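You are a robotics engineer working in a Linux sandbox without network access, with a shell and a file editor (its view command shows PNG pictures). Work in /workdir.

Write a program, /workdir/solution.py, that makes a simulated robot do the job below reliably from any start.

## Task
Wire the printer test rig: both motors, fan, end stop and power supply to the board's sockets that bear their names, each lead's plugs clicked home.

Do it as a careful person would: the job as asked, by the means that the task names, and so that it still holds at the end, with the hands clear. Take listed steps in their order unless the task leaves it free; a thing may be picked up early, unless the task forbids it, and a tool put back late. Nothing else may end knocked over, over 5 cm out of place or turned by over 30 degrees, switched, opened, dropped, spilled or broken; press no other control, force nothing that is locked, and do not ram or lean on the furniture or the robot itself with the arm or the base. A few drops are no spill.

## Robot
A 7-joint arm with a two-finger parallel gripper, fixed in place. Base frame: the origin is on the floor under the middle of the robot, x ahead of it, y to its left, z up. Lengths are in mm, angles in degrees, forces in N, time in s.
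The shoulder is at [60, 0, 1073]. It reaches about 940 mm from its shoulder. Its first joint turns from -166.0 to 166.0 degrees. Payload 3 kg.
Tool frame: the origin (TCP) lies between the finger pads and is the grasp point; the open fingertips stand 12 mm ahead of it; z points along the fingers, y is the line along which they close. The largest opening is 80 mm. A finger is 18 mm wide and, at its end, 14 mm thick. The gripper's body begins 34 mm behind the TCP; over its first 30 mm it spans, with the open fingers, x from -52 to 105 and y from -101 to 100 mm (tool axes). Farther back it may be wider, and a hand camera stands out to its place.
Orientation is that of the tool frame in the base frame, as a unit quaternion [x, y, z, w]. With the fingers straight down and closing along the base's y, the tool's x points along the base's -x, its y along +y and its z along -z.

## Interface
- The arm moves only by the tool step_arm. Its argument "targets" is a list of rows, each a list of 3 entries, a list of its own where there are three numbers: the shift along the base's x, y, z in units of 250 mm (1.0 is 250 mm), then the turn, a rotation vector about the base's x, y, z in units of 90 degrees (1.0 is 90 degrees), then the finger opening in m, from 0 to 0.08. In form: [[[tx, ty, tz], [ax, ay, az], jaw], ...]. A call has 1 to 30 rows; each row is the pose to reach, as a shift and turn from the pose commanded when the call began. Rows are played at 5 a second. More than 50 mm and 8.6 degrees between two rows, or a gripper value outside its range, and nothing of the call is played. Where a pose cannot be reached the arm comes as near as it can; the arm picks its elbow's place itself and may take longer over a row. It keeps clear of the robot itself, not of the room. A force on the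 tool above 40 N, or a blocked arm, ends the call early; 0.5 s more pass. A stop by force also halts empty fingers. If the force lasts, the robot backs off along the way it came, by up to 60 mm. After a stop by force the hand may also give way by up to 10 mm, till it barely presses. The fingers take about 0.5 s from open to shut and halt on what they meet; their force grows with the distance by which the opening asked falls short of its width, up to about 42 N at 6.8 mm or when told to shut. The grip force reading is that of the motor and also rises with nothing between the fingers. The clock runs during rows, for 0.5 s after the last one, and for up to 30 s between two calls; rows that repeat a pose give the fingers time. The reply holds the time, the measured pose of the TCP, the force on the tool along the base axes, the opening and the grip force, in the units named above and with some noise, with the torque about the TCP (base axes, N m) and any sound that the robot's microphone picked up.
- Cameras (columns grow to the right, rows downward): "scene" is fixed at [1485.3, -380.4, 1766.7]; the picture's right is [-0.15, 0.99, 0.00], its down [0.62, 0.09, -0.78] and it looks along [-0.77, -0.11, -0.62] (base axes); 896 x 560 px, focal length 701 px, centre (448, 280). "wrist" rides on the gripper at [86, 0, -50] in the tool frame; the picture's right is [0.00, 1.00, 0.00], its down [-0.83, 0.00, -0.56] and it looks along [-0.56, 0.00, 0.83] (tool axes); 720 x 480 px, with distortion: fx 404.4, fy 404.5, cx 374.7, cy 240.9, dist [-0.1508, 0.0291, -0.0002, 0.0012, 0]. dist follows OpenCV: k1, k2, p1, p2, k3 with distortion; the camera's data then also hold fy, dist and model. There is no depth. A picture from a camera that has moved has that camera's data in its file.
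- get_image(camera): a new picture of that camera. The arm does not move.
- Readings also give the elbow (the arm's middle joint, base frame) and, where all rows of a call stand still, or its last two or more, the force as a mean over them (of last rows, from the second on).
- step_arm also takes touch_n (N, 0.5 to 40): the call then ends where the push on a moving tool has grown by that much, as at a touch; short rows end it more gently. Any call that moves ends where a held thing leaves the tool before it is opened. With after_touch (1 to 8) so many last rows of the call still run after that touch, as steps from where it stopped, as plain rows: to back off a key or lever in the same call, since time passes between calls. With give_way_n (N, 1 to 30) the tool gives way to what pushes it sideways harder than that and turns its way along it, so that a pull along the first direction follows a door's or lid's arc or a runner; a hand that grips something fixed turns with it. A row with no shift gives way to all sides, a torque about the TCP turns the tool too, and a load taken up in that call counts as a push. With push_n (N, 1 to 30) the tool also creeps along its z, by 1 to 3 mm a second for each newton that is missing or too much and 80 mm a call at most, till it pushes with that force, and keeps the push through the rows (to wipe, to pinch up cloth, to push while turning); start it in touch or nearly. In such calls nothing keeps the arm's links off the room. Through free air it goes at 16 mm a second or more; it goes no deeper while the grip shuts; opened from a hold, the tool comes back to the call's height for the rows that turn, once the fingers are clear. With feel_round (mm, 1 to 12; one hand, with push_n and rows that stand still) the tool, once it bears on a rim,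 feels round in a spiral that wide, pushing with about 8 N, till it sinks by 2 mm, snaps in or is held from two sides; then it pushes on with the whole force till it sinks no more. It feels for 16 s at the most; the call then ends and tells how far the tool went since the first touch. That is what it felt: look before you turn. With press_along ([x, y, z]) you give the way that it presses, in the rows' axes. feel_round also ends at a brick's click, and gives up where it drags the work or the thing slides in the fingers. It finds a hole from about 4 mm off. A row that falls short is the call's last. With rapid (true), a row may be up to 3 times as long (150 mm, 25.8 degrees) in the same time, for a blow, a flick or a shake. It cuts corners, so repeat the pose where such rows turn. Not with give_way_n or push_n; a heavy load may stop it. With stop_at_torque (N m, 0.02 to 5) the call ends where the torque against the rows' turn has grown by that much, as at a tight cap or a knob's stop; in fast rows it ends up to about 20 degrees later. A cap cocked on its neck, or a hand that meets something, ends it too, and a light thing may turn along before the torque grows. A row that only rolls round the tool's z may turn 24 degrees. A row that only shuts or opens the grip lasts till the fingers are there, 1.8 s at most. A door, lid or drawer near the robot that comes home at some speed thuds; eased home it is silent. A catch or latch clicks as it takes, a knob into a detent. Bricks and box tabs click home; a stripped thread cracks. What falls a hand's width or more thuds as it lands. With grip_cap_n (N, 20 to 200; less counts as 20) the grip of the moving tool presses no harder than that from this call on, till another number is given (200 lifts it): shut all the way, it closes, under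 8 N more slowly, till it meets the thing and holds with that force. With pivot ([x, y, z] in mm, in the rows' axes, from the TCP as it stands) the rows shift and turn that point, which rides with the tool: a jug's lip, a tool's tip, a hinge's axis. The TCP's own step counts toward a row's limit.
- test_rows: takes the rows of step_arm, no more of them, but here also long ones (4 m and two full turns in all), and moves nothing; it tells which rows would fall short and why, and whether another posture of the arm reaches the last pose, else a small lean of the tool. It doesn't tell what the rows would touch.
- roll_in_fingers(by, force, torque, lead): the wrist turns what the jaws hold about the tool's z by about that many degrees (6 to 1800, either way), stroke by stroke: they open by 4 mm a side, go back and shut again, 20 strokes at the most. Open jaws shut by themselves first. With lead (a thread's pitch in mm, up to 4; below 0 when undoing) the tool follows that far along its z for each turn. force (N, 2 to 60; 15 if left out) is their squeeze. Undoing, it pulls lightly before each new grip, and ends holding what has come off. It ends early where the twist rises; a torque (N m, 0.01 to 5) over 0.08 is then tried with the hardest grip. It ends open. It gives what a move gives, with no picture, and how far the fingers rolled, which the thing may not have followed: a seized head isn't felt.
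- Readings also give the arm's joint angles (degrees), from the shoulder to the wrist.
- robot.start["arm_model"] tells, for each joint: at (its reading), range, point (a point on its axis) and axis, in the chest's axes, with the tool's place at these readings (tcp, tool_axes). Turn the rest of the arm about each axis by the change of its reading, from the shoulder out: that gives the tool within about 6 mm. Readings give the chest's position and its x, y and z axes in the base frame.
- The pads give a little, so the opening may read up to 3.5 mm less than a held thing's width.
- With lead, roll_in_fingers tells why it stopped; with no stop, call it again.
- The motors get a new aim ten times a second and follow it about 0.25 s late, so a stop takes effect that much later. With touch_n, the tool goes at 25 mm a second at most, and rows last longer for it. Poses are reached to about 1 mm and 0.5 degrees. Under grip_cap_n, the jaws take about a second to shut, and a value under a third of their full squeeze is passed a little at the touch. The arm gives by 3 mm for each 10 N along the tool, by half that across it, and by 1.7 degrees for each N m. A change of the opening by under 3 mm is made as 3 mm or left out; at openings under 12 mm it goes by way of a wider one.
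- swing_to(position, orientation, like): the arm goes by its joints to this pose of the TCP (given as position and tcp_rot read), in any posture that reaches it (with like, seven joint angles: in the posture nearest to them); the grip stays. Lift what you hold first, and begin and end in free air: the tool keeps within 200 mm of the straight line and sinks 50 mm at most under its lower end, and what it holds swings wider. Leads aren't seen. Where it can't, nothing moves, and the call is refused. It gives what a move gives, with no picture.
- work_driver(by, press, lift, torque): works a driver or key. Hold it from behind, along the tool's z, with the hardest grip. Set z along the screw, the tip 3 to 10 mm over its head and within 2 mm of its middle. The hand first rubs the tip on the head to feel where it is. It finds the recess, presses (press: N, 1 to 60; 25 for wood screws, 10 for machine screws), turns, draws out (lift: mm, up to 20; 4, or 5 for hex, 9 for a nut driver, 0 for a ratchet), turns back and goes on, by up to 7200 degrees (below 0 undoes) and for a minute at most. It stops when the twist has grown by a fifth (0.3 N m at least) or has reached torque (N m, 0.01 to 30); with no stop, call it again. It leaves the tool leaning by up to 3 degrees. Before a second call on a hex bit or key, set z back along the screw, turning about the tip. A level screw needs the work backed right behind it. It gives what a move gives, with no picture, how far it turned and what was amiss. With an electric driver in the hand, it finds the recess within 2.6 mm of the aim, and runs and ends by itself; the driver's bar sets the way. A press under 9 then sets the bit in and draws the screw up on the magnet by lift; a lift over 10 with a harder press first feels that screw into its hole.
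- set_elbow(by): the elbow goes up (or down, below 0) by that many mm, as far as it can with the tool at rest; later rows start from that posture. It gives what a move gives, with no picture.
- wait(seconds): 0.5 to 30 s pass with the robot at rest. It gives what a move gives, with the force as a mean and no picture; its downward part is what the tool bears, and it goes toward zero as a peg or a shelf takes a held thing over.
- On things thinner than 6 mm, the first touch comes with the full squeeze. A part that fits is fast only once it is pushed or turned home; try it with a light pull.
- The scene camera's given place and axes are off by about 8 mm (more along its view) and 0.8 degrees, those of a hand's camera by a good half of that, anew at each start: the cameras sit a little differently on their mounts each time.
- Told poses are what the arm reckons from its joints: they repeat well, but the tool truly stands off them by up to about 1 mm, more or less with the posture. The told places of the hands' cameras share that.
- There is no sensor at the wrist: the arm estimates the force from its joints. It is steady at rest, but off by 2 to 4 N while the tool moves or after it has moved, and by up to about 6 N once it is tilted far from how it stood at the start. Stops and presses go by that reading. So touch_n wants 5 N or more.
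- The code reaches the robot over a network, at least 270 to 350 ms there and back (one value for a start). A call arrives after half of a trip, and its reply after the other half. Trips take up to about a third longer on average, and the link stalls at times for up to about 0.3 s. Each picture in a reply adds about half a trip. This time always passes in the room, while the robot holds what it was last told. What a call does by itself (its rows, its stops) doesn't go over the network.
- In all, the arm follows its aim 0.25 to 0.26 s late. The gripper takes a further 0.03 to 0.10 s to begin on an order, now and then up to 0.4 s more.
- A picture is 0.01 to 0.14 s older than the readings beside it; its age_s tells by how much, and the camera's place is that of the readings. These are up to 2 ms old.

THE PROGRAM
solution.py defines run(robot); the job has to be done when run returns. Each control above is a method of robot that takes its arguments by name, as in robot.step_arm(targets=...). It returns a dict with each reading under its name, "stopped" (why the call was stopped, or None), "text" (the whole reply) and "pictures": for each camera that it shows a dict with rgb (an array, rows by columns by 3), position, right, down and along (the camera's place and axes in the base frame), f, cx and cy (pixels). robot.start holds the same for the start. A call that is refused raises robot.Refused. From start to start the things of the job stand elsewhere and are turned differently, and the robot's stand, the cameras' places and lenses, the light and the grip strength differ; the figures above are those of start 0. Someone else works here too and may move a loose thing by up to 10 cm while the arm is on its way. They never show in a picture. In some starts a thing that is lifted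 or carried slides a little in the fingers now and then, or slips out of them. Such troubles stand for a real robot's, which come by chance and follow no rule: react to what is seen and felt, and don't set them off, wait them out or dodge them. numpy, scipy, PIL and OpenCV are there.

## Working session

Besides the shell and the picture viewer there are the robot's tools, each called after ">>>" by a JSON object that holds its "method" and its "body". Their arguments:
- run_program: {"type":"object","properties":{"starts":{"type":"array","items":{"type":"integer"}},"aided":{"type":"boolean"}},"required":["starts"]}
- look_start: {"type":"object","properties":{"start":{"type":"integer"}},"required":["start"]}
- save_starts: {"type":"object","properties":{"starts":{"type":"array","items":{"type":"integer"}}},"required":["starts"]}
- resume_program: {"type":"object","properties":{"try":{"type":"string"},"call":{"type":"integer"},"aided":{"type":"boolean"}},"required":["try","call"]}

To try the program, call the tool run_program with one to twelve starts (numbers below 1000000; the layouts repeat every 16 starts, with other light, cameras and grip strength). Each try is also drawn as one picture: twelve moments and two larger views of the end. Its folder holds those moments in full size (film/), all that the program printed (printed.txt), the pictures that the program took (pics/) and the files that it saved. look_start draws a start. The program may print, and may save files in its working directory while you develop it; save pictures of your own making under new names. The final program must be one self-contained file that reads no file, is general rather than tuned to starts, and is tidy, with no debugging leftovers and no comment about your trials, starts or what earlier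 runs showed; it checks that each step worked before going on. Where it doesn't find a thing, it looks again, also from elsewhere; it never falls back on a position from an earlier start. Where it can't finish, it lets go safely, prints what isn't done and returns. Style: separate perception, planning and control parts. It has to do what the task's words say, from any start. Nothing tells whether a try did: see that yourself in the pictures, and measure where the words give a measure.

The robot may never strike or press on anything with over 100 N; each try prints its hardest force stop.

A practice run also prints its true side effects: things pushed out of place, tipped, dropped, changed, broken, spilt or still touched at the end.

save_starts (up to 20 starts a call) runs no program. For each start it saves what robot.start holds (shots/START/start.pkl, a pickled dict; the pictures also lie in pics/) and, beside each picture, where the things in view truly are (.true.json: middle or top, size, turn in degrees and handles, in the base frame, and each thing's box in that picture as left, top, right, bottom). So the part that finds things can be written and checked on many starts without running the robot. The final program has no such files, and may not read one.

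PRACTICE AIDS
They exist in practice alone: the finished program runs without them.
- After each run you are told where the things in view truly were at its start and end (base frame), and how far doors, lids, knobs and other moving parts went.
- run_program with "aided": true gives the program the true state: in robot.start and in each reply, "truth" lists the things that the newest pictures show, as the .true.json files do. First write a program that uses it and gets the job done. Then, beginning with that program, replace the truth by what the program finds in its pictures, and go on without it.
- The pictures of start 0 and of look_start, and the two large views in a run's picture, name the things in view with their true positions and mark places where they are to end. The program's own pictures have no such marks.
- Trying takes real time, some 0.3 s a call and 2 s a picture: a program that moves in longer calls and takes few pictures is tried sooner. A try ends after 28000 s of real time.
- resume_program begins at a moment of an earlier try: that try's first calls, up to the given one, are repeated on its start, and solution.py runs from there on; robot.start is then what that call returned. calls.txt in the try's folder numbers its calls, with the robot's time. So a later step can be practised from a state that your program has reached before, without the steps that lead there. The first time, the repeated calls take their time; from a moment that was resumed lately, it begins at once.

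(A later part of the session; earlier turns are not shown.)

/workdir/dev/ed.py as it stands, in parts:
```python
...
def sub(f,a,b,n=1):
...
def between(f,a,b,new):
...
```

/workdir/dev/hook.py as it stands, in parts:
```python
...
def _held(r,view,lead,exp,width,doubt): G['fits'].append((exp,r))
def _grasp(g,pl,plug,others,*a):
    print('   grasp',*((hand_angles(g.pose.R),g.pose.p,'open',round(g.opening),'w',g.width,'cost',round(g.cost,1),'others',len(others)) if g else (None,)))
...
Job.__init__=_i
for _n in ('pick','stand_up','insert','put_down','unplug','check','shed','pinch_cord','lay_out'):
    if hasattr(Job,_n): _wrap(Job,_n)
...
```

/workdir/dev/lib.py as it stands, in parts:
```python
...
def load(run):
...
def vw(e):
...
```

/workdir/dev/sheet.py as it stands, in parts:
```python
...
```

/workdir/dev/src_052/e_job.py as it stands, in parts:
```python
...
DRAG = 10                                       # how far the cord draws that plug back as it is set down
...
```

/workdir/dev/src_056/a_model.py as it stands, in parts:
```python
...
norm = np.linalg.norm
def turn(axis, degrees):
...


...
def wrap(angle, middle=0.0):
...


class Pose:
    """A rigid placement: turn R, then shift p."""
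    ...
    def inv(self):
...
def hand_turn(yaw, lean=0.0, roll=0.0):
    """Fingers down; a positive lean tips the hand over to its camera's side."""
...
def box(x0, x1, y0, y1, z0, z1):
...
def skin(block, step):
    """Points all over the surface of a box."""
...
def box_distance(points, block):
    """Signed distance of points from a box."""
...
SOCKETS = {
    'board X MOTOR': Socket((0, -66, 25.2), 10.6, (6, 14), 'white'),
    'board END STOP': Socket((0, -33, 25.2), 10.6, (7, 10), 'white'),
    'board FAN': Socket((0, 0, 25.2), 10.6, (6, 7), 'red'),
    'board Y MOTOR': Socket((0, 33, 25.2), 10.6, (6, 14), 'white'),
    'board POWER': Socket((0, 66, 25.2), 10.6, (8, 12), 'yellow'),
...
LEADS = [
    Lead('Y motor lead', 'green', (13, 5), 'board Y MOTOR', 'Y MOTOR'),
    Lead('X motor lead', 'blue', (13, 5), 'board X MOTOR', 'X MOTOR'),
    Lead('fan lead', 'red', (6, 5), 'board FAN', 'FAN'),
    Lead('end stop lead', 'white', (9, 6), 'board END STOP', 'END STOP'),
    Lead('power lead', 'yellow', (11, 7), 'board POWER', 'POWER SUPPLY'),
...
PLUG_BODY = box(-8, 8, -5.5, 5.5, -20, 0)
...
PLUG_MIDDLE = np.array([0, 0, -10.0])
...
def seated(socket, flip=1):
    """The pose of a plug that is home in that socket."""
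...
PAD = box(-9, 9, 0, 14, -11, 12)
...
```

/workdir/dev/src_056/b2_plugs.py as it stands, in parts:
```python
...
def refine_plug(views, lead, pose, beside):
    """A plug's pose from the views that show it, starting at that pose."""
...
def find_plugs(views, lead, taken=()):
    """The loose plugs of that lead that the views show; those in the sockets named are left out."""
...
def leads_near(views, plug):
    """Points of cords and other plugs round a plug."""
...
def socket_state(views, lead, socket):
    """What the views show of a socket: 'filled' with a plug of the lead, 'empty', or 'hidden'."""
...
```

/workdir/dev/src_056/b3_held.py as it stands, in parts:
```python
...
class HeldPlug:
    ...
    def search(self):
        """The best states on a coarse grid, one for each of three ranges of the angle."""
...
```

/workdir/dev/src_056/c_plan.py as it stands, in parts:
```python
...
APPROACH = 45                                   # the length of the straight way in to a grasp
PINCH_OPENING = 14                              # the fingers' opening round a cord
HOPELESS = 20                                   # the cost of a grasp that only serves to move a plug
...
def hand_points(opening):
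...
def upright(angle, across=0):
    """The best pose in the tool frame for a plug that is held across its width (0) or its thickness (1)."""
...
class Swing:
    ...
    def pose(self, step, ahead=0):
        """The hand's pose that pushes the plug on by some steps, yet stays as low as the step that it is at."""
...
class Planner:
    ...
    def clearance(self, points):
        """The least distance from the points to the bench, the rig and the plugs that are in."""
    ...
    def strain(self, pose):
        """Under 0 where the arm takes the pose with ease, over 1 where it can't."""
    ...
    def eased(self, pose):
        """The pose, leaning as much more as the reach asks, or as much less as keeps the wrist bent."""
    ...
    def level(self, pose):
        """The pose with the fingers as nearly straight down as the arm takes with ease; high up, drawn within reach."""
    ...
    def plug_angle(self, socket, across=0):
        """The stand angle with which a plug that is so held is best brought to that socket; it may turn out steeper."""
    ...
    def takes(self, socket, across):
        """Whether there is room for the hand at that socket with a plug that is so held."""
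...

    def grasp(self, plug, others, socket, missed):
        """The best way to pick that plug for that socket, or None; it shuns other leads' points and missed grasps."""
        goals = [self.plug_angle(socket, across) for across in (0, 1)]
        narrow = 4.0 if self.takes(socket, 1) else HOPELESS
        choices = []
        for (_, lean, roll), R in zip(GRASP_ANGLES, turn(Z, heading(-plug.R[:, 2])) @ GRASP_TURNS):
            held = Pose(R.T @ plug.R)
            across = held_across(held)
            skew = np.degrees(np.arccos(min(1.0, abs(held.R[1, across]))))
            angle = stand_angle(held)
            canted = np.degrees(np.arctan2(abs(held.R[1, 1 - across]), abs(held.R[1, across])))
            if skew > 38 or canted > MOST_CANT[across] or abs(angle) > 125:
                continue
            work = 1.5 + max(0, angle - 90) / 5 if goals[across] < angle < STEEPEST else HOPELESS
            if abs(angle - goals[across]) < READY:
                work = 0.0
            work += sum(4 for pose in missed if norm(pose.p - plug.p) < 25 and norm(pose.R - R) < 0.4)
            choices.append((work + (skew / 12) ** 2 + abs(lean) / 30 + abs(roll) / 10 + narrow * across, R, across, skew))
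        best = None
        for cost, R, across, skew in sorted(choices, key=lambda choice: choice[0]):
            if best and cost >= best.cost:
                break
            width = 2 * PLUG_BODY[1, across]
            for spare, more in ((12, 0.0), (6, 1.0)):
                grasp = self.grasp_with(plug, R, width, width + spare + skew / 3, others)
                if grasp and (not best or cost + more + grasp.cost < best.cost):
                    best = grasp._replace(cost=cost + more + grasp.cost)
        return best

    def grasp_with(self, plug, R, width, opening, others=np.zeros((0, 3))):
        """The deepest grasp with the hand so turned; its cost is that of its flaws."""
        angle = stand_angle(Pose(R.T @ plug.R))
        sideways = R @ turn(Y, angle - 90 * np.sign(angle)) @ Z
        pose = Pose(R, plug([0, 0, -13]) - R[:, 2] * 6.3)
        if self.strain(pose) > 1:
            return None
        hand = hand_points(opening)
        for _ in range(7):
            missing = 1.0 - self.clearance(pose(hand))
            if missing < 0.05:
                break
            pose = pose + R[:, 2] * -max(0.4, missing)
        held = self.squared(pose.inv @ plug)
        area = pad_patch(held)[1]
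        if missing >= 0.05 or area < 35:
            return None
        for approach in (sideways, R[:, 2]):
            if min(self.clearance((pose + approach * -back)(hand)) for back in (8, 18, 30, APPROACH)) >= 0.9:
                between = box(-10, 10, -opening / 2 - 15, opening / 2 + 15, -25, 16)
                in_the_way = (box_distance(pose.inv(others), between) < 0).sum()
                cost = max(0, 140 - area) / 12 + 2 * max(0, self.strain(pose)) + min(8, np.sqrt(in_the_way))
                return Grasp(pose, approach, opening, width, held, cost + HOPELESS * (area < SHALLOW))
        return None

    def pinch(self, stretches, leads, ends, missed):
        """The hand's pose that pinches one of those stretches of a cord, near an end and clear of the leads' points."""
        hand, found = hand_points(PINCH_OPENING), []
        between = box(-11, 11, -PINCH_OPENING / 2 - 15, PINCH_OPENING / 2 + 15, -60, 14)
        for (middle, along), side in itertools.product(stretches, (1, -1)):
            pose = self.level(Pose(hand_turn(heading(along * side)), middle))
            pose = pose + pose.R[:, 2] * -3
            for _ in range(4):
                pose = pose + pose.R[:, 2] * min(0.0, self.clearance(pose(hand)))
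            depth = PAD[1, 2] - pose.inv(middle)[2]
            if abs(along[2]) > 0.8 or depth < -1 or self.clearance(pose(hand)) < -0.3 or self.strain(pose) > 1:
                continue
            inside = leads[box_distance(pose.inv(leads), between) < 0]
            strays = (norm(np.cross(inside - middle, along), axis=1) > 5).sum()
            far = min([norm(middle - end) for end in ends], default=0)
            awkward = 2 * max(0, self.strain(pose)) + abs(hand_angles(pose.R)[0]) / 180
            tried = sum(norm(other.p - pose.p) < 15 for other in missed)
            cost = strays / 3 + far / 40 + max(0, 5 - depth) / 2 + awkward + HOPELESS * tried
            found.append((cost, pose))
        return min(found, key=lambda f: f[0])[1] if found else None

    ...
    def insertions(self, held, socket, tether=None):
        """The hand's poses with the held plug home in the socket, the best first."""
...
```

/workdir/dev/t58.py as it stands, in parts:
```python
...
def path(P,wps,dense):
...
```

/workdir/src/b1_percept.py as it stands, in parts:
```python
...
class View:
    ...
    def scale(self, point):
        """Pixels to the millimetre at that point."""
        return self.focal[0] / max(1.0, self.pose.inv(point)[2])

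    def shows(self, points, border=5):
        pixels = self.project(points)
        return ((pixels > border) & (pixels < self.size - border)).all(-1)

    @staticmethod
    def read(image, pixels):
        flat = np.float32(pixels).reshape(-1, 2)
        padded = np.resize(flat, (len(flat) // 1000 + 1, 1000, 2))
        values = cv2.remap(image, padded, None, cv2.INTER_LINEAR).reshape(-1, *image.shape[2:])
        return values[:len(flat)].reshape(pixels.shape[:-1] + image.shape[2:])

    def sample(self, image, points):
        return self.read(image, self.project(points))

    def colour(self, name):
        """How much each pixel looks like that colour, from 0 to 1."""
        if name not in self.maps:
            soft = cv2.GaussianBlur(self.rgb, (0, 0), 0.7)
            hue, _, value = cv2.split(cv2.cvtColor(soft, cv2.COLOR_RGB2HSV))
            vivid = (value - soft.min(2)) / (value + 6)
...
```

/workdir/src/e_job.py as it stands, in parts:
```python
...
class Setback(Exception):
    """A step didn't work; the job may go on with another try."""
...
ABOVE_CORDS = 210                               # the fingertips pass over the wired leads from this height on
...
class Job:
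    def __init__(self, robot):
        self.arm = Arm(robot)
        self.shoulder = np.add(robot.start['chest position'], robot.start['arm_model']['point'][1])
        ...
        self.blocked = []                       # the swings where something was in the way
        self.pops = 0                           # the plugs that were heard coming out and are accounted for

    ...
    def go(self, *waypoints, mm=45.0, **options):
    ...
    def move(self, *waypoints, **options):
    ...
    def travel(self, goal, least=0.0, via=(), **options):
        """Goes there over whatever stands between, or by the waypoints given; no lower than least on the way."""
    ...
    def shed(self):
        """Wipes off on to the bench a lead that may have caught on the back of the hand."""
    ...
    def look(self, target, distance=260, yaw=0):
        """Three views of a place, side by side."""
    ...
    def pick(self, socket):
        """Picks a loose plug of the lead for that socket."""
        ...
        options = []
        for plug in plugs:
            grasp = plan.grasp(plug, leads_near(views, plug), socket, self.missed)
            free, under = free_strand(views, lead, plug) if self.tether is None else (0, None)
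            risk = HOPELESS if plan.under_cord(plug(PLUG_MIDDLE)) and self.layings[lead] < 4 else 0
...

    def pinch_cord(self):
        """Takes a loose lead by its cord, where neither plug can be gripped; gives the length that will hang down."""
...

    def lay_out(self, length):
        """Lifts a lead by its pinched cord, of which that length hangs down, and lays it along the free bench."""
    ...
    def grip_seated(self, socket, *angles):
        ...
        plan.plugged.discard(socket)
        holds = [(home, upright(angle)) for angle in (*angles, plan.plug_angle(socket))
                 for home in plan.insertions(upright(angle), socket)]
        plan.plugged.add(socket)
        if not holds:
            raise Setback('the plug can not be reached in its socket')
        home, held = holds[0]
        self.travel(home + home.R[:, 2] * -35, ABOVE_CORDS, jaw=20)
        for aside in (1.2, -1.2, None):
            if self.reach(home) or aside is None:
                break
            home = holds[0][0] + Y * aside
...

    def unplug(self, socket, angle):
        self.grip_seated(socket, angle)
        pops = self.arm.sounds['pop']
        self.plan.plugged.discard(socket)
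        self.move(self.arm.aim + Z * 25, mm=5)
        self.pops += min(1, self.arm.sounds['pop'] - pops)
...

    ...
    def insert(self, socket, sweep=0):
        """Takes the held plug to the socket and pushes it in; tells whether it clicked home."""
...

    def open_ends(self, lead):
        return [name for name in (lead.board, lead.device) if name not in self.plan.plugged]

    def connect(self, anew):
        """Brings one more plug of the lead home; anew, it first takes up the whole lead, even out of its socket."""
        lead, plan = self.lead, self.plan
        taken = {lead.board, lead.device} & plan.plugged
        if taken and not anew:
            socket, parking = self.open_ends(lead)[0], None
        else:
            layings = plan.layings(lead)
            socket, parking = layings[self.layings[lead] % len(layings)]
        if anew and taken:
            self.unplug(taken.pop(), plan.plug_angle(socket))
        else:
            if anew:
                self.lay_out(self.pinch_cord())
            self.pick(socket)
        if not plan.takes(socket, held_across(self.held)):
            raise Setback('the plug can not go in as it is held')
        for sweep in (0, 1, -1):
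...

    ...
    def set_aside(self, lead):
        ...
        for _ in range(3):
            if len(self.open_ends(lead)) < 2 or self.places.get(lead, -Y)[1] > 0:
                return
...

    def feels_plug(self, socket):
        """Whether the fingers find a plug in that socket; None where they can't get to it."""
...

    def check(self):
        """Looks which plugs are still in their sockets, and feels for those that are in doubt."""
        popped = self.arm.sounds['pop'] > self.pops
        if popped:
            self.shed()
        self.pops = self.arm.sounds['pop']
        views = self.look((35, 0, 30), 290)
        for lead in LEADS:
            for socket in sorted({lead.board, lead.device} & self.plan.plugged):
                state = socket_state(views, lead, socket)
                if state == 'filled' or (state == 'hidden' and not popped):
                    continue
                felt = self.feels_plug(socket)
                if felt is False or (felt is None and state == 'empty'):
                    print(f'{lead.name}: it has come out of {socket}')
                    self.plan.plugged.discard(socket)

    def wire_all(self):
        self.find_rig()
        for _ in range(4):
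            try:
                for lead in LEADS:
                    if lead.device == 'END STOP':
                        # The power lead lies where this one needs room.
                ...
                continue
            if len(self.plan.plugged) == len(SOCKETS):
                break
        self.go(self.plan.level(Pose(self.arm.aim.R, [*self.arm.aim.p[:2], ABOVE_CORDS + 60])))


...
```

View /workdir/v/a.png

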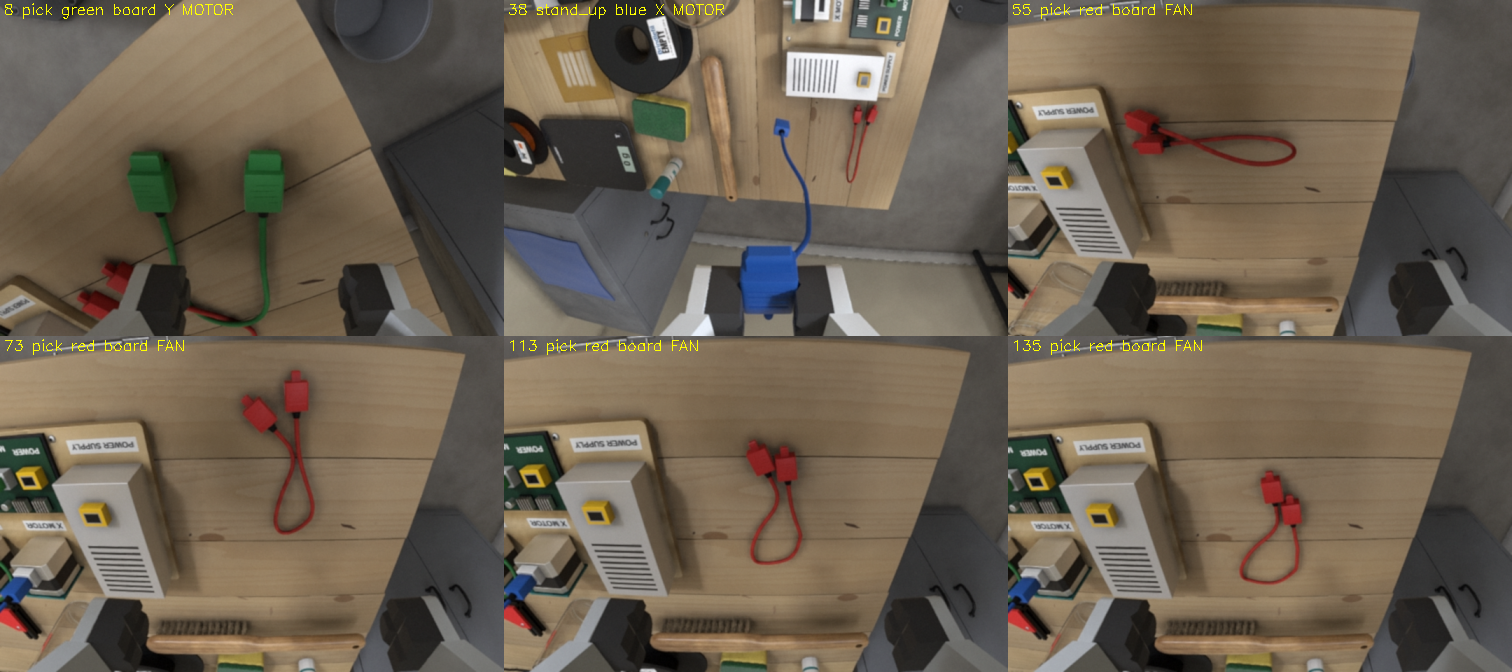

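```bash
cd /workdir; ls runs/056_start144; cd dev; python3 - <<'E'
from lib import *
L=load('056.144')
for i in (176,179,186,201,220,221,222,236,247,248,249):
    if i<len(L):
        print(i,L[i]['step'],[(np.round(t['centre'],1).tolist(),t['yaw'],t['tilt']) for t in L[i]['truth'] if t['name'].startswith('white') and t['name'].endswith('plug')])
E
cat /workdir/src/b2_plugs.py
```

```text
calls.log
calls.txt
film
film.png
log.pkl
pics
printed.txt
solution.py
176 pick white END STOP [([478.0, -390.0, 915.0], -135.0, 4), ([396.0, -560.0, 890.0], -44.0, 63)]
179 pick white END STOP [([478.0, -390.0, 915.0], -135.0, 4), ([396.0, -560.0, 890.0], -44.0, 63)]
186 pick yellow board POWER [([478.0, -390.0, 915.0], -135.0, 4), ([410.0, -457.0, 914.0], -135.0, 2)]
201 check yellow  [([478.0, -390.0, 915.0], -135.0, 4), ([410.0, -457.0, 914.0], -135.0, 2)]
220 check red  [([477.0, -393.0, 917.0], -135.0, 13), ([443.0, -515.0, 901.0], -125.0, 59)]
221 check red  [([477.0, -393.0, 917.0], -135.0, 13), ([443.0, -515.0, 901.0], -125.0, 59)]
222 check red  [([477.0, -393.0, 917.0], -135.0, 13), ([443.0, -515.0, 901.0], -125.0, 59)]
236 pick white END STOP [([476.0, -392.0, 917.0], -135.0, 10), ([407.0, -530.0, 891.0], -84.0, 67)]
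247 check yellow  [([476.0, -391.0, 917.0], -135.0, 9), ([410.0, -456.0, 914.0], -135.0, 0)]
248 check yellow  [([476.0, -391.0, 917.0], -135.0, 9), ([410.0, -456.0, 914.0], -135.0, 0)]
249 check yellow  [([476.0, -391.0, 917.0], -135.0, 9), ([410.0, -456.0, 914.0], -135.0, 0)]


# ---- loose plugs

Sighting = namedtuple('Sighting', 'pose score')

LOOKALIKES = {colour: [PARTS[n] for n, s in SOCKETS.items() if s.colour == colour] for colour in ('red', 'yellow', 'white')}
LOOKALIKES['red'] += [PARTS['switch board']]
LOOKALIKES['white'] += [PARTS[n] for n in ('supply', 'left motor', 'right motor', 'heat sinks')] + LABELS
LOOKALIKES['green'] = [PARTS['board']] + [PARTS[n] + [[39, -2, 0], [2, 2, 2]] for n in ('left motor', 'right motor')]
LOOKALIKES['blue'] = []


def first_hit(origin, rays, blocks):
    """How far each ray goes till it meets one of the boxes."""
    hit = np.full(len(rays), np.inf)
    for block in blocks:
        t = (block[:, None] - origin) / np.where(rays == 0, 1e-9, rays)
        near, far = t.min(0).max(1), t.max(0).min(1)
        hit = np.minimum(hit, np.where((near < far) & (near > 0), near, np.inf))
    return hit


def ends_on_lookalike(origin, rays, colour):
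    """Which rays end on a part of the rig that has a lead's colour."""
    alike = first_hit(origin, rays, [block + [[-1], [1]] for block in LOOKALIKES[colour]])
    return np.isfinite(alike) & (alike <= first_hit(origin, rays, PARTS.values()))


def halves(pixels):
    """The middles of a patch's two halves, for two plugs that lie side by side."""
    spread = pixels - pixels.mean(0)
    side = spread @ np.linalg.eigh(spread.T @ spread)[1][:, 1] > 0
    return [pixels[side].mean(0), pixels[~side].mean(0)]


def blobs(view, colour, height=20, blocks=()):
    """Rays to the patches of that colour, outside the blocks, that have a plug's size at that height; cords are too thin."""
    ahead = view.pose.R[:, 2]
    scale = view.scale(view.pose.p + ahead * (view.pose.p[2] - height) / max(0.4, -ahead[2]))
    disc = cv2.getStructuringElement(cv2.MORPH_ELLIPSE, (int(3.3 * scale) * 2 + 1,) * 2)
    mask = cv2.morphologyEx(np.uint8(view.colour(colour) * view.free > 0.5), cv2.MORPH_CLOSE, np.ones((3, 3), np.uint8))
    for block in blocks:
        if view.shows(corners(block), -150).all():
            cv2.fillConvexPoly(mask, cv2.convexHull(np.int32(view.project(corners(block)))), 0)
    count, labels = cv2.connectedComponents(cv2.morphologyEx(mask, cv2.MORPH_OPEN, disc))
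    middles = []
    for label in range(1, count):
        pixels = np.argwhere(labels == label)[:, ::-1]
        area = len(pixels) / scale ** 2
        if 50 < area < 1800:
            middles.append(pixels.mean(0))
        if 600 < area < 1800:
            middles += halves(pixels)
    return view.rays(middles) if middles else np.zeros((0, 3))


def plug_places(views, colour):
    """Places above the bench where two views agree on a plug-sized patch of that colour."""
    rays = [np.r_[blobs(view, colour), blobs(view, colour, blocks=LOOKALIKES[colour])] for view in views]
    found = []
    for i, j in itertools.combinations(range(len(views)), 2):
        a, b = views[i].pose.p, views[j].pose.p
        for u, v in itertools.product(rays[i], rays[j]):
            s, t = np.linalg.lstsq(np.c_[u, -v], b - a, rcond=None)[0]
            place, gap = (a + s * u + b + t * v) / 2, norm(a + s * u - b - t * v)
            inside = any(box_distance(place, block) < 2.5 for block in LOOKALIKES[colour] + [PARTS['board']])
            if gap < 5 and min(s, t) > 60 and not inside and any(box_distance(place, block) < 0 for block in WORK_AREA):
                found.append((gap - norm(a - b) / 50, place))
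    places = []
    for _, place in sorted(found, key=lambda f: f[0]):
        if all(norm(place - other) > 8 for other in places) and colour_fill(views, colour, place) > 0.6:
            places.append(place)
    return places


def outline_distance(pixels, points):
    """About how far each pixel lies outside the convex outline of the points."""
    hull = points[cv2.convexHull(np.float32(points), returnPoints=False)[:, 0]]
    edges = np.roll(hull, -1, 0) - hull
    normals = edges[:, ::-1] * [1, -1] / (norm(edges, axis=1, keepdims=True) + 1e-9)
    return (normals @ pixels.T - (hull * normals).sum(1)[:, None]).max(0)


class PlugModel:
    """A plug as it shows, in convex pieces with rounded edges: body, nose, black strain relief and the cord's beginning."""

    def __init__(self, lead):
        square = np.array([[1, 1], [1, -1], [-1, -1], [-1, 1]] * 2)
        ring = np.array([(turn(Z, angle) @ X)[:2] for angle in range(0, 360, 45)])
        w, t = np.array(lead.nose) * [0.46, 0.5] + [0.16, 0.1]
        pieces = [[(square * [7.5, 5.0], -0.5), (square * [7.5, 5.0], -19.4)],
                  [(square[:4] * [w, t], -2), (square[:4] * [w, t], 5.95), (square * [w - 0.95, t - 0.95], 6.9)],
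                  [(ring * 3.56, -19.7), (ring * 2.48, -25.7)],
                  [(square * 0.8, -26.6), (square * 0.8, -32)]]
        self.cores = np.array([[(x, y, z) for outline, z in piece for x, y in outline] for piece in pieces])
        self.radii = np.array([0.35, 0.0, 0.0, 0.9])
        self.colour = lead.colour


class Patch:
    """The part of a view round a place, short of the places beside it, for comparing with a plug's outline."""

    def __init__(self, view, place, model, mm, beside):
        self.view, self.model, self.scale = view, model, view.scale(place)
        self.soft = max(1.2, mm * self.scale)
        steps = np.arange(-27, 27.1, mm) * self.scale
        pixels = np.stack(np.meshgrid(steps, steps), -1).reshape(-1, 2)
        middle = view.project(place)
        self.pixels = pixels[norm(pixels, axis=1) < 27.1 * self.scale] + middle
        rays, origin = view.rays(self.pixels), view.pose.p
        usable = first_hit(origin, rays, PARTS.values()) > norm(place - origin) - 6
        usable &= ~ends_on_lookalike(origin, rays, model.colour)
        for other in map(view.project, beside):
            if norm(other - middle) > 15 * self.scale:
                usable &= norm(self.pixels - other, axis=1) > norm(self.pixels - middle, axis=1)
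        self.weight = view.read(view.free, self.pixels) * usable
        self.colour, self.black = (view.read(view.colour(name), self.pixels) for name in (model.colour, 'black'))

    def draw(self, pose, grow=0.0):
        """Where the lead's colour and the black should show."""
        outlines = self.view.project(pose(self.model.cores))
        body, nose, relief, cord = (ramp(outline_distance(self.pixels, points) - (r + grow) * self.scale, self.soft, -self.soft)
                                    for points, r in zip(outlines, self.model.radii))
        solid = np.maximum(body, nose)
        if pose.R[:, 2] @ (pose.p - self.view.pose.p) > 0:
            return np.maximum(solid * (1 - relief), cord), relief * (1 - cord)
        return np.maximum(solid, cord * (1 - relief)), relief * (1 - solid)

    def misses(self, pose):
        colour, black = self.draw(pose)
        return np.r_[(colour - self.colour) * self.weight, 0.7 * black * (1 - self.black) * self.weight]

    def agreement(self, pose):
        """The share of the plug that is in sight, and how well its outline fits there (1 at best)."""
        inner, wide = self.draw(pose, -0.5)[0], sum(self.draw(pose, 3.0))
        ring = np.clip(wide - sum(self.draw(pose, 0.7)), 0, 1) * self.weight
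        seen = inner * self.weight
        return seen.sum() / (inner.sum() + 1), seen @ self.colour / (seen.sum() + 1) - ring @ self.colour / (ring.sum() + 1)


def plug_turns():
    """A coarse spread of the ways that a plug can be turned."""
    for dip, count in ((-30, 12), (0, 18), (25, 16), (50, 12), (75, 6)):
        for yaw, roll in itertools.product(np.arange(count) * 360 / count, (90, 45, 0, -45)):
            yield turn(Z, yaw) @ turn(Y, 90 + dip) @ turn(Z, roll)


PLUG_TURNS = list(plug_turns())


def settle(patches, pose, rounds):
    """The pose near that one whose outline fits the patches best, and what is left of the misfit."""
    middle = pose(PLUG_MIDDLE)

    def moved(six):
        R = turn(six[3:], 5) @ pose.R
        return Pose(R, middle + six[:3] - R @ PLUG_MIDDLE)

    def misses(six):
        trial = moved(six)
        sunk = min(0.0, trial(corners(PLUG_BODY))[:, 2].min() + 0.5)
        return np.concatenate([patch.misses(trial) for patch in patches] + [[sunk], six * 0.03])

    six, miss = np.zeros(6), misses(np.zeros(6))
    for _ in range(rounds):
        slope = np.array([(misses(six + step) - miss) / 0.15 for step in np.eye(6) * 0.15])
        step = np.linalg.solve(slope @ slope.T + 0.3 * np.eye(6), -slope @ miss)
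        tries = [(misses(six + step * k), six + step * k) for k in (2.0, 1.0, 0.4)]
        better, there = min(tries, key=lambda t: t[0] @ t[0])
        if better @ better > miss @ miss - 0.02:
            break
        miss, six = better, there
    return moved(six), miss @ miss


def refine_plug(views, lead, pose, beside):
    """A plug's pose from the views that show it, starting at that pose."""
    model, middle = PlugModel(lead), pose(PLUG_MIDDLE)
    patches = [Patch(view, middle, model, 0.6, beside) for view in views if view.shows(middle)]
    pose, _ = settle(patches, pose, 8)
    fits = [fit for share, fit in (patch.agreement(pose) for patch in patches) if share > 0.5]
    return Sighting(pose, (np.mean(fits) + min(fits)) / 2 if len(fits) > 1 else 0.0)


def fit_plug(views, lead, place, beside):
    """The plug at about that place, whichever way it is turned."""
    model = PlugModel(lead)
    patches = [Patch(view, place, model, 1.3, beside) for view in views if view.shows(place)]
    poses = [Pose(R, place - R @ (PLUG_MIDDLE + Z)) for R in PLUG_TURNS]
    costs = [sum(norm(patch.misses(pose)) ** 2 for patch in patches) for pose in poses]
    starts = []
    for k in np.argsort(costs):
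        if all(norm(poses[k].R[:, 2] - s.R[:, 2]) > 0.6 or abs(poses[k].R[:, 0] @ s.R[:, 0]) < 0.8 for s in starts):
            starts.append(poses[k])
            if len(starts) == 6:
                break
    pose, _ = min((settle(patches, start, 8) for start in starts), key=lambda fit: fit[1])
    return refine_plug(views, lead, pose, beside)


def find_plugs(views, lead, taken=()):
    """The loose plugs of that lead that the views show; those in the sockets named are left out."""
    known, places = [seated(name)([0, 0, z]) for name in taken for z in (-10, -18)], plug_places(views, lead.colour)[:10]
    sightings, found = [], []
    for place in places:
        if all(norm(place - other) > 14 for other in known + [s.pose(PLUG_MIDDLE) for s in sightings if s.score > 0.8]):
            sightings.append(fit_plug(views, lead, place, places))
    for sighting in sorted(sightings, key=lambda s: -s.score):
        middle = sighting.pose(PLUG_MIDDLE)
        new = all(norm(middle - other) > 12 for other in known)
        if new and sighting.score > 0.66 and box_distance(middle, PARTS['board']) > 3.5:
            found.append(sighting.pose)
            known.append(middle)
    return found[:2]


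def colour_fill(views, colour, place):
    """How much of that colour the views show round a place."""
    ball = place + corners(box(-2.5, 2.5, -2.5, 2.5, -2.5, 2.5))
    return np.mean([view.sample(view.colour(colour), ball).mean() for view in views
                    if view.sample(view.free, place[None])[0] > 0.5] or [0])


def find_hanging(view, lead, expected):
    """Where the plug hangs that is expected at about that place and just that height, or None."""
    rays = blobs(view, lead.colour, expected[2])
    places = view.pose.p + rays * (expected[2] - view.pose.p[2]) / rays[:, 2:]
    near = [place for place in places if norm(place - expected) < 100]
    return min(near, key=lambda place: norm(place - expected), default=None)


def lead_points(views, lead, block):
    """The points in a block that the views, or all but one in six of them, show in the lead's colour."""
    points = np.stack(np.meshgrid(*(np.arange(lo, hi, 2.0) for lo, hi in block.T)), -1).reshape(-1, 3)
    spare = np.full(len(points), len(views) // 6)
    for view in views:
        spare -= view.sample(cv2.dilate(view.colour(lead.colour), np.ones((2, 2))) * view.free, points) < 0.6
        points, spare = points[spare >= 0], spare[spare >= 0]
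    for view in views:
        spare -= ends_on_lookalike(view.pose.p, points - view.pose.p, lead.colour)
    return points[(spare >= 0) & np.all([box_distance(points, part) > 1 for part in PARTS.values()], 0)]


def leads_near(views, plug):
    """Points of cords and other plugs round a plug."""
    middle = plug(PLUG_MIDDLE)
    views = [view for view in views if view.sample(view.free, middle[None])[0] > 0.5]
    block = box(-40, 40, -40, 40, max(2 - middle[2], -14), 12) + middle
    points = np.concatenate([lead_points(views, lead, block) for lead in LEADS])
    points = points[box_distance(plug.inv(points), box(-8, 8, -5.5, 5.5, -34, 7)) > 3.5]
    for view in views:
        own = view.project(plug(corners(box(-8, 8, -5.5, 5.5, -20, 7))))
        points = points[outline_distance(view.project(points), own) > view.scale(middle)]
    return points


def free_strand(views, lead, plug):
    """How far the cord of a plug on the bench runs till it goes under another lead, and where; or 0 and None."""
    step, tail = 0.7, plug([0, 0, -33])
    view = min(views, key=lambda view: norm(view.project(plug([0, 0, -70])) - view.centre))
    x, y = np.meshgrid(*[np.arange(-150, 150, step)] * 2)
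    points = np.stack([x + tail[0], y + tail[1], np.full_like(x, 2.5)], -1)
    shown = {other: view.sample(view.colour(other.colour) * view.free, points) > 0.5 for other in LEADS}
    own, others = shown.pop(lead), np.any(list(shown.values()), 0)

    def gap(mask):
        return cv2.distanceTransform(np.uint8(~mask), cv2.DIST_L2, 3) * step

    _, labels, stats, _ = cv2.connectedComponentsWithStats(np.uint8(own))
    thick = np.isin(labels, labels[gap(~own) > 4])
    cord = own & ~thick & (stats[labels, cv2.CC_STAT_AREA] * step ** 2 > 25)
    strand = cord & (labels == labels.flat[np.argmin(np.where(cord, np.hypot(x, y), np.inf))])
    under = strand & (gap(others) < 2.5) & (gap(cord & ~strand) < 14) & (gap(thick) > 12)
    return (strand.sum() * step ** 2 / CORD_THICKNESS, points[under].mean(0)) if under.any() else (0.0, None)


def cord_stretches(points):
    """The middles and directions of the thin, straight stretches among a lead's points."""
    found = []
    for point in points[np.unique(np.round(points / 6), axis=0, return_index=True)[1]]:
        near = points[norm(points - point, axis=1) < 11]
        if len(near) > 8:
            spread, axes = np.linalg.eigh(np.cov(near.T))
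            if spread[1] < 2.4 ** 2 and spread[2] > 4.2 ** 2:
                found.append((near.mean(0), axes[:, 2]))
    return found


def socket_state(views, lead, socket):
    """What the views show of a socket: 'filled' with a plug of the lead, 'empty', or 'hidden'."""
    body = seated(socket)(skin(box(-5, 5, -3, 3, -17, -6), 3))
    views = [view for view in views if view.shows(body).all() and view.sample(view.free, body).min() > 0.5]
    if sum(find_mouth(view, socket, Pose(), 2) is not None for view in views) > 1:
        return 'empty'
    fills = [view.sample(view.colour(lead.colour), body).mean() for view in views]
    return 'filled' if len(views) > 1 and np.median(fills) > 0.45 else 'hidden'
```

```bash
cd /workdir/dev; cat lib.py; cat > t61.py <<'E'
from lib import *
import sys,glob,time
for d in sys.argv[1:]:
    L=load(d); seen=0
    idx=[i for i,e in enumerate(L) if (e['step'] or '').startswith('check')]
    groups=[idx[k:k+3] for k in range(0,len(idx)-2,3)]
    for g in groups[:2]+groups[2:][-1:]:
        if g[2]-g[0]!=2: continue
        views=[vw(L[i]) for i in g]; e=L[g[1]]; F=S.Pose(*e['frame']); out=[]; t0=time.time()
        tops=[S.seated(n)(S.PLUG_MIDDLE) for n in e['plugged']]
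        for lead in S.LEADS:
            for n in (lead.board,lead.device):
                if n not in e['plugged']: continue
                home=S.seated(n); s=S.refine_plug(views,lead,home,tops)
                tail=s.pose([0,0,-20])-home([0,0,-20]); tilt=np.degrees(np.arccos(min(1,-s.pose.R[2,2])))
                tr=min([t for t in e['truth'] if t['name'].startswith(lead.colour) and t['name'].endswith('plug')],key=lambda t:np.linalg.norm(F.inv(t['centre'])-home.p),default=None)
                out.append(f"{lead.colour[0]}{np.linalg.norm(tail[:2]):.1f}/{tail[2]:.1f}/{tilt:.0f}/{s.score:.1f}[{tr['tilt'] if tr else '?'}]")
        print(d,g[0],*out,f'{time.time()-t0:.0f}s')
E
python3 t61.py 056.144 056.141 056.140 056.142 056.143 056.147 056.151 054.137 054.138 054.139
```

```text
import sys,os,glob,json,pickle,time
sys.path.insert(0,'/workdir/dev')
DBG={}
for _f in sorted(glob.glob('/workdir/src/*.py')): exec(compile(open(_f).read(),_f,'exec'))
from sheet import sheet,pics
np.set_printoptions(precision=2,suppress=True,linewidth=200)
def bgr(v): return np.ascontiguousarray(np.clip(v.rgb,0,255).astype(np.uint8)[...,::-1])
def overlay(v,lead,pose,half=30,size=200,txt=''):
    m=PlugModel(lead); c=v.project(pose(PLUG_MIDDLE)); h=half*v.scale(pose(PLUG_MIDDLE)); k=size/(2*h)
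    M=np.array([[k,0,size/2-k*c[0]],[0,k,size/2-k*c[1]]]); im=cv2.warpAffine(bgr(v),M,(size,size),flags=cv2.INTER_CUBIC)
    for b in (PLUG_BODY,nose_box(lead)):
        q=v.project(pose(corners(b)))@M[:,:2].T+M[:,2]
        for i in range(8):
            for j in (1,2,4):
                if not i&j: cv2.line(im,tuple(np.int32(q[i]*16)),tuple(np.int32(q[i|j]*16)),(255,255,0),1,cv2.LINE_AA,4)
    cv2.putText(im,txt,(2,12),0,.4,(0,255,255)); return im
def load(run):
    a,_,b=str(run).partition('.'); run=sorted(glob.glob(f'/workdir/runs/{int(a):03d}_start'+(b or '*')))[0]; L=pickle.load(open(run+'/log.pkl','rb'))
    return L
def vw(e):
    p=dict(e['pic']); p['rgb']=cv2.imdecode(p['rgb'],1)
    if e['cam']=='scene': return View(p,Pose(*e['frame']))
    v=View(p,Pose(*e['frame']),Pose(*e['mount']),e['gains']); v.add_hand(Pose(*e['tool']),e['width']); return v
LEAD={l.colour:l for l in LEADS}Traceback (most recent call last):
  File "/workdir/dev/t61.py", line 9, in <module>
    views=[vw(L[i]) for i in g]; e=L[g[1]]; F=S.Pose(*e['frame']); out=[]; t0=time.time()
                                              ^
NameError: name 'S' is not defined
```

```bash
cd /workdir/dev; sed -i 's/S\.//g' t61.py; python3 t61.py 056.144 056.141 056.140 056.142 056.143 056.147 056.151 054.137 054.138 054.139
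```

```text
056.144 199 g1.4/3.6/5/0.8[1] g0.3/2.2/6/0.4[3] b2.6/0.9/5/0.9[5] b1.0/1.2/7/0.8[2] r0.7/1.9/4/0.0[3] w1.7/0.9/7/0.0[4] w0.7/0.7/6/0.0[2] y3.7/-0.3/5/0.8[7] y1.7/-2.8/6/0.0[2] 2s
056.144 220 g1.3/1.9/3/0.8[2] g0.2/1.9/6/0.4[3] b2.6/1.0/5/0.9[5] b0.9/0.8/7/0.8[2] r1.5/1.7/5/0.0[5] w3.1/-4.6/16/0.0[13] w2.9/-11.5/27/0.0[59] y4.2/-0.8/4/0.0[7] y1.9/-3.0/4/0.0[2] 2s
056.144 247 g1.5/2.3/3/0.8[3] g0.3/2.2/6/0.5[3] b2.0/1.9/5/0.7[3] b1.0/1.0/7/0.8[2] r0.5/1.2/3/0.0[1] r1.1/1.6/14/0.0[0] w4.0/2.5/14/0.0[9] w0.3/0.7/3/0.0[0] y3.7/0.3/5/0.8[7] y1.7/-2.6/5/0.0[2] 2s
056.141 60 g0.8/3.6/2/0.8[3] g0.1/2.1/3/0.9[1] b2.7/-7.1/24/0.0[14] b4.2/2.2/13/0.7[14] r0.9/1.0/3/0.0[3] 1s
056.141 111 g1.8/4.1/4/0.8[3] g0.5/1.8/3/0.6[0] b3.8/2.5/11/0.7[14] r0.6/1.3/4/0.0[1] r0.4/0.1/6/0.0[5] w0.2/0.4/1/0.0[2] w3.3/1.2/13/0.0[9] y0.6/-0.8/5/0.0[1] y1.0/-0.8/3/0.0[2] 2s
056.141 279 g1.8/3.9/4/0.8[3] g0.5/1.5/5/0.6[0] b4.6/1.1/7/0.8[13] r0.4/1.6/4/0.0[1] r0.4/0.2/6/0.0[5] w0.6/0.9/1/0.0[2] w3.4/1.1/13/0.0[9] y0.3/-0.3/3/0.0[1] y1.1/-1.3/2/0.0[2] 2s
056.140 102 g1.4/2.6/4/0.8[2] g2.4/0.4/7/0.2[3] b0.8/2.4/1/0.8[1] b0.9/1.0/6/0.8[2] r1.0/2.0/6/0.0[2] r2.9/1.4/12/0.8[4] w1.0/0.7/3/0.0[1] w1.8/1.8/3/0.0[3] y2.6/-0.8/4/0.0[4] y0.4/-0.3/4/0.0[2] 2s
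056.142 101 g1.6/2.6/4/0.8[5] g2.5/0.5/11/0.3[3] b1.5/1.2/4/0.9[4] b0.5/1.4/6/0.8[1] r1.0/2.1/5/0.0[2] r0.4/-0.2/3/0.0[1] w2.3/1.1/8/0.0[6] w1.3/1.0/8/0.0[5] y0.9/0.0/6/0.0[2] y3.1/-1.8/5/0.0[7] 2s
056.143 103 g2.7/3.0/7/0.8[5] g2.3/-0.2/9/0.3[3] b1.8/2.3/4/0.8[4] b0.6/0.6/6/0.8[1] r1.9/1.9/7/0.0[3] r1.7/0.3/4/0.8[1] w3.3/0.7/10/0.0[7] w3.0/1.1/10/0.0[7] y3.8/-0.8/5/0.0[6] y1.7/-0.1/8/0.6[4] 2s
056.147 121 g2.3/2.9/6/0.8[4] g1.9/2.2/13/0.8[3] b0.4/2.5/2/0.9[1] b3.3/3.1/8/0.8[4] r0.4/1.0/5/0.0[2] r2.5/0.5/10/0.6[3] w1.2/0.7/4/0.0[1] w2.8/1.7/6/0.0[4] y0.7/-0.7/4/0.0[1] y1.7/-2.6/6/0.0[2] 2s
056.151 99 g2.4/4.3/5/0.8[3] g3.9/-0.7/7/0.2[5] b0.9/1.9/2/0.9[2] b0.7/0.7/6/0.8[1] r0.2/0.7/2/0.0[1] r1.6/1.6/5/0.0[6] w1.3/-0.1/5/0.0[4] w2.0/1.3/4/0.0[5] y0.8/-1.3/4/0.0[3] y1.1/-1.3/1/0.0[1] 2s
054.137 115 g2.5/4.8/6/0.8[4] g0.9/1.4/17/0.7[4] b1.2/1.5/1/0.9[2] b1.3/1.1/7/0.8[3] r1.4/2.1/3/0.0[3] r2.7/1.1/10/0.8[3] w2.7/0.6/7/0.0[6] w1.6/0.8/8/0.0[4] y0.9/-1.4/9/0.0[5] y1.4/-0.6/3/0.0[3] 2s
054.138 123 g1.1/2.5/4/0.8[2] g2.0/0.7/6/0.7[5] b1.1/1.3/3/0.9[3] b0.5/1.0/5/0.9[1] r2.0/2.1/7/0.0[4] r1.4/1.6/4/0.0[4] w2.8/1.1/9/0.0[7] w1.5/0.7/2/0.0[3] y1.1/-1.1/7/0.0[4] y0.9/-0.3/5/0.0[3] 2s
054.139 102 g1.2/2.9/4/0.8[2] g1.9/0.6/4/0.5[4] b0.9/1.8/1/0.9[2] b1.4/1.0/7/0.8[3] r0.8/1.1/4/0.0[3] r2.3/1.2/8/0.8[4] w1.5/-0.0/5/0.0[3] w3.0/1.4/12/0.0[8] y4.1/-0.8/10/0.0[7] y1.4/-2.4/4/0.0[4] 2s
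```

```bash
cd /workdir; cat dev/ed.py; cat dev/x15.py; sed -n 120,200p dev/hook.py; cat > /tmp/e1.py <<'E'
import sys; sys.path.insert(0,'/workdir/dev')
from ed import *
# --- hard obstacle: the lead's other plug
sub('c','''    def grasp(self, plug, others, socket, missed):
        """The best way to pick that plug for that socket, or None; it shuns other leads' points and missed grasps."""
''','''    def grasp(self, plug, mates, others, socket, missed):
        """The best way to pick that plug for that socket, or None.

        It keeps clear of its mates, the plugs beside it; it shuns the other points of leads and the missed grasps.
        """
''')
sub('c','''                grasp = self.grasp_with(plug, R, width, width + spare + skew / 3, others)
                if grasp and (not best or cost + more + grasp.cost < best.cost):
''','''                grasp = self.grasp_with(plug, R, width, width + spare + skew / 3, others)
                if grasp and (not best or cost + more + grasp.cost < best.cost) and self.clears(grasp, mates):
''')
sub('c','''    def grasp_with(self, plug, R,''','''    @staticmethod
    def clears(grasp, plugs):
        """Whether the fingers pass those plugs on their way to the grasp, and shut without them."""
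        reach = grasp.opening / 2 + PAD[1, 1]
        swept = box(PAD[0, 0], PAD[1, 0], -reach, reach, -60, PAD[1, 2])
        return all(box_distance((grasp.pose.inv @ plug)(skin(PLUG_BODY, 3)), swept).min() > 0 for plug in plugs)

    def grasp_with(self, plug, R,''')
sub('c','''    def pinch(self, stretches''','''    def drags(self, plug, others, missed):
        """The ways to draw a plug from among the leads' other points under the shut fingertips: cost, first and last pose."""
        body, middle, hand = plug(skin(PLUG_BODY, 5)), plug(PLUG_MIDDLE), hand_points(0)
        for angle in range(0, 360, 20):
            way, steps = turn(Z, angle) @ X, np.linspace(0, DRAG, 4)
            top = np.r_[middle[:2], body[:, 2].max() + PAD[1, 2]]
            start = self.level(Pose(hand_turn(wrap(2 * angle) / 2), top + way * 3))
            end = start + way * DRAG
            room = min(self.clearance(np.r_[body + Z * 3, start(hand)] + way * step) for step in steps)
            tried = any(norm(pose.p - start.p) < 7 for pose in missed)
            if room > 0 and not tried and self.strain(end) <= 1 and FREE_BENCH[0] < end.p[0] < FREE_BENCH[1]:
                crowd = sum((norm(others - middle - way * step, axis=1) < 24).sum() for step in steps[1:])
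                yield crowd / 20 - self.clearance(end(hand) + Z * 30) + 5 * abs(way @ plug.R[:, 2]), start, end

    def pinch(self, stretches''')
sub('c','''PINCH_OPENING = 14 ''','''DRAG = 45                                       # how far a plug is drawn over the bench to free it
FREE_BENCH = (-70, 150)                         # from where to where along x a plug may be drawn
PINCH_OPENING = 14 ''')
sub('e','''            grasp = plan.grasp(plug, leads_near(views, plug), socket, self.missed)
''','''            mates = [other for other in plugs if other is not plug]
            grasp = plan.grasp(plug, mates, leads_near(views, plug), socket, self.missed)
''')
sub('e','''    def pinch_cord(self):''','''    def draw_clear(self):
        """Draws a plug of the loose lead into the open, pressed under the fingertips; tells whether there was a way."""
        arm, plan = self.arm, self.plan
        views = self.look(self.places.get(self.lead, self.search[0]))
        drags = [drag for plug in find_plugs(views, self.lead, plan.plugged)
                 for drag in plan.drags(plug, leads_near(views, plug), self.missed)]
        if not drags:
            return False
        _, start, end = min(drags, key=lambda drag: drag[0])
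        self.missed.append(start)
        self.travel(start + Z * 15, ABOVE_CORDS, jaw=0)
        self.go(start + Z * -5, mm=2, touch_n=6)
        self.move(*(Pose(pose.R, [*pose.p[:2], arm.pose.p[2] - 1]) for pose in (start, end)), mm=5)
        self.move(plan.eased(end + Z * 60), mm=20)
        return True

    def pinch_cord(self):''')
sub('e','''            if anew:
                self.lay_out(self.pinch_cord())''','''            if anew and not self.draw_clear():
                self.lay_out(self.pinch_cord())''')
# --- loosened plugs
sub('e','''        self.pops = 0        ''','''        self.loosened = set()                   # the sockets whose plugs may have been pulled off their catches
        self.pops = 0        ''')
sub('e','''        holds = [(home, upright(angle)) for angle in (*angles, plan.plug_angle(socket))
                 for home in plan.insertions(upright(angle), socket)]
        plan.plugged.add(socket)
        if not holds:
            raise Setback('the plug can not be reached in its socket')
        home, held = holds[0]
        self.travel(home + home.R[:, 2] * -35, ABOVE_CORDS, jaw=20)
        for aside in (1.2, -1.2, None):
''','''        holds = [(home, upright(angle)) for angle in (*angles, plan.plug_angle(socket))
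                 for home in plan.insertions(upright(angle), socket)]
        openings = [opening for opening in (32, 26) if holds and plan.clearance(holds[0][0](hand_points(opening))) > 0]
        plan.plugged.add(socket)
        if not holds:
            raise Setback('the plug can not be reached in its socket')
        home, held = holds[0]
        self.travel(home + home.R[:, 2] * -35, ABOVE_CORDS, jaw=max(openings, default=20))
        for aside in (1.2, -1.2, 3, -3, None):
''')
sub('e','''        self.plan.plugged.discard(socket)
        self.move(self.arm.aim + Z * 25, mm=5)''','''        self.vacate(socket)
        self.move(self.arm.aim + Z * 25, mm=5)''')
sub('e','''    def unplug(self, socket, angle):''','''    def vacate(self, socket):
        self.plan.plugged.discard(socket)
        self.loosened.discard(socket)

    def unplug(self, socket, angle):''')
between('e','''    def open_ends(self, lead):''','''        if not plan.takes(socket''','''    def open_ends(self, lead):
        return [name for name in (lead.board, lead.device) if name not in self.plan.plugged - self.loosened]

    def connect(self, anew):
        """Brings one more plug of the lead home; anew, it first takes up the whole lead, even out of its socket."""
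        lead, plan = self.lead, self.plan
        taken = {lead.board, lead.device} & plan.plugged
        loosened = taken & self.loosened
        if loosened or (taken and not anew):
            socket, parking = min(loosened or self.open_ends(lead)), None
        else:
            layings = plan.layings(lead)
            socket, parking = layings[self.layings[lead] % len(layings)]
        if loosened or (taken and anew):
            self.unplug(min(loosened or taken), plan.plug_angle(socket))
        else:
            if anew and not self.draw_clear():
                self.lay_out(self.pinch_cord())
            self.pick(socket)
''')
sub('e','''            if len(self.open_ends(lead)) < 2 or self.places''','''            if self.tether is not None or self.places''')
between('e','''    def check(self):''','''    def wire_all(self):''','''    def check(self):
        """Looks which plugs are still in their sockets, and feels for those that are in doubt."""
        plan, popped = self.plan, self.arm.sounds['pop'] > self.pops
        if popped:
            self.shed()
        self.pops = self.arm.sounds['pop']
        views, pulled = self.look((35, 0, 30), 290), []
        ends = [(lead, socket) for lead in LEADS for socket in (lead.board, lead.device) if socket in plan.plugged]
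        for lead, socket in ends:
            state = socket_state(views, lead, socket)
            if state == 'filled' or (state == 'hidden' and not popped):
                continue
            felt = self.feels_plug(socket)
            if felt is False or (felt is None and state == 'empty'):
                print(f'{lead.name}: it has come out of {socket}')
                self.vacate(socket)
                pulled.append(lead)
        if popped and ends:
            # A pull on a cord acts on both its plugs; one that stays in its socket may still be off its catch.
            pulled = pulled or [max(ends, key=lambda end: askew(views, *end))[0]]
            self.loosened |= {socket for lead, socket in ends if lead in pulled} & plan.plugged

''')
sub('e','''            if len(self.plan.plugged) == len(SOCKETS):
''','''            if not any(map(self.open_ends, LEADS)):
''')
s=open('/workdir/src/b2_plugs.py').read().rstrip('\n')+'''


def askew(views, lead, socket):
    """How far the back of the plug in that socket stands off the socket's axis."""
    plug = refine_plug(views, lead, seated(socket), []).pose
    return norm((plug(Z * PLUG_BODY[0, 2]) - SOCKETS[socket].top)[:2])
'''
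open('/workdir/src/b2_plugs.py','w').write(s)
sub('h',"'pinch_cord','lay_out'","'pinch_cord','lay_out','draw_clear'")
sub('h',"def _grasp(g,pl,plug,others,*a):","def _grasp(g,pl,plug,mates,others,*a):")
E
python3 /tmp/e1.py; grep -n "def connect" -A22 src/e_job.py
```

```text
import re
def sub(f,a,b,n=1):
    f={'a':'src/a_model.py','b1':'src/b1_percept.py','b2':'src/b2_plugs.py','b3':'src/b3_held.py','c':'src/c_plan.py','d':'src/d_ctrl.py','e':'src/e_job.py','h':'dev/hook.py'}.get(f,f)
    s=open('/workdir/'+f).read(); assert s.count(a)>=1,(f,a); open('/workdir/'+f,'w').write(s.replace(a,b,n))
def between(f,a,b,new):
    f={'a':'src/a_model.py','b1':'src/b1_percept.py','b2':'src/b2_plugs.py','b3':'src/b3_held.py','c':'src/c_plan.py','d':'src/d_ctrl.py','e':'src/e_job.py','h':'dev/hook.py'}.get(f,f)
    s=open('/workdir/'+f).read(); i=s.index(a); j=s.index(b,i) if b else len(s); open('/workdir/'+f,'w').write(s[:i]+new+s[j:])
def _run(robot):
    job=resumed(robot,'054_start138',45,'red'); job.places[job.lead]=np.array([-48,255,0.]); job.arm.jaw=80
    for _ in range(3):
        try: job.pick('board FAN'); break
        except Setback as s: print('lead:',s); job.let_go()
Job.let_go=_lg2; MAXSET=25
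_run=run
def run(robot):
    global CL
    G['n']=0; t=time.process_time(); CL=open('calls.log','w')
    try: _run(_R(robot))
    except Exception: traceback.print_exc(limit=-2)
    finally:
        _R(robot).get_image(camera='scene')
        pickle.dump(LOG,open('log.pkl','wb')); print('cpu',round(time.process_time()-t),'\n'+' '*DOTS+'.')
DOTS=4000
def resumed(robot,run,idx,colour):
    robot.start.setdefault('pictures',{})['wrist']=robot.r.get_image(camera='wrist')['pictures']['wrist']
    if 'arm_model' not in robot.start: robot.start['arm_model']=pickle.load(open('/workdir/shots/1/start.pkl','rb'))['arm_model']
    job=Job(robot); e=pickle.load(open(f'/workdir/runs/{run}/log.pkl','rb'))[idx]
    job.work_in(Pose(*e['frame'])); job.mount=Pose(*e['mount']); job.gains=e['gains']; job.plan.plugged=set(e['plugged'])
    job.lead=next(l for l in LEADS if l.colour==colour)
    if 'held' in e: job.held=Pose(*e['held'][2]); job.arm.jaw=0
    return job
534:    def connect(self, anew):
535-        """Brings one more plug of the lead home; anew, it first takes up the whole lead, even out of its socket."""
536-        lead, plan = self.lead, self.plan
537-        taken = {lead.board, lead.device} & plan.plugged
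538-        loosened = taken & self.loosened
539-        if loosened or (taken and not anew):
540-            socket, parking = min(loosened or self.open_ends(lead)), None
541-        else:
542-            layings = plan.layings(lead)
543-            socket, parking = layings[self.layings[lead] % len(layings)]
544-        if loosened or (taken and anew):
545-            self.unplug(min(loosened or taken), plan.plug_angle(socket))
546-        else:
547-            if anew and not self.draw_clear():
548-                self.lay_out(self.pinch_cord())
549-            self.pick(socket)
550-        if not plan.takes(socket, held_across(self.held)):
551-            raise Setback('the plug can not go in as it is held')
552-        for sweep in (0, 1, -1):
553-            for margin in (2.2, 3.0, 4.0):
554-                if not plan.stands(self.held, socket):
555-                    self.stand_up(socket, margin)
556-            if parking is not None:
```

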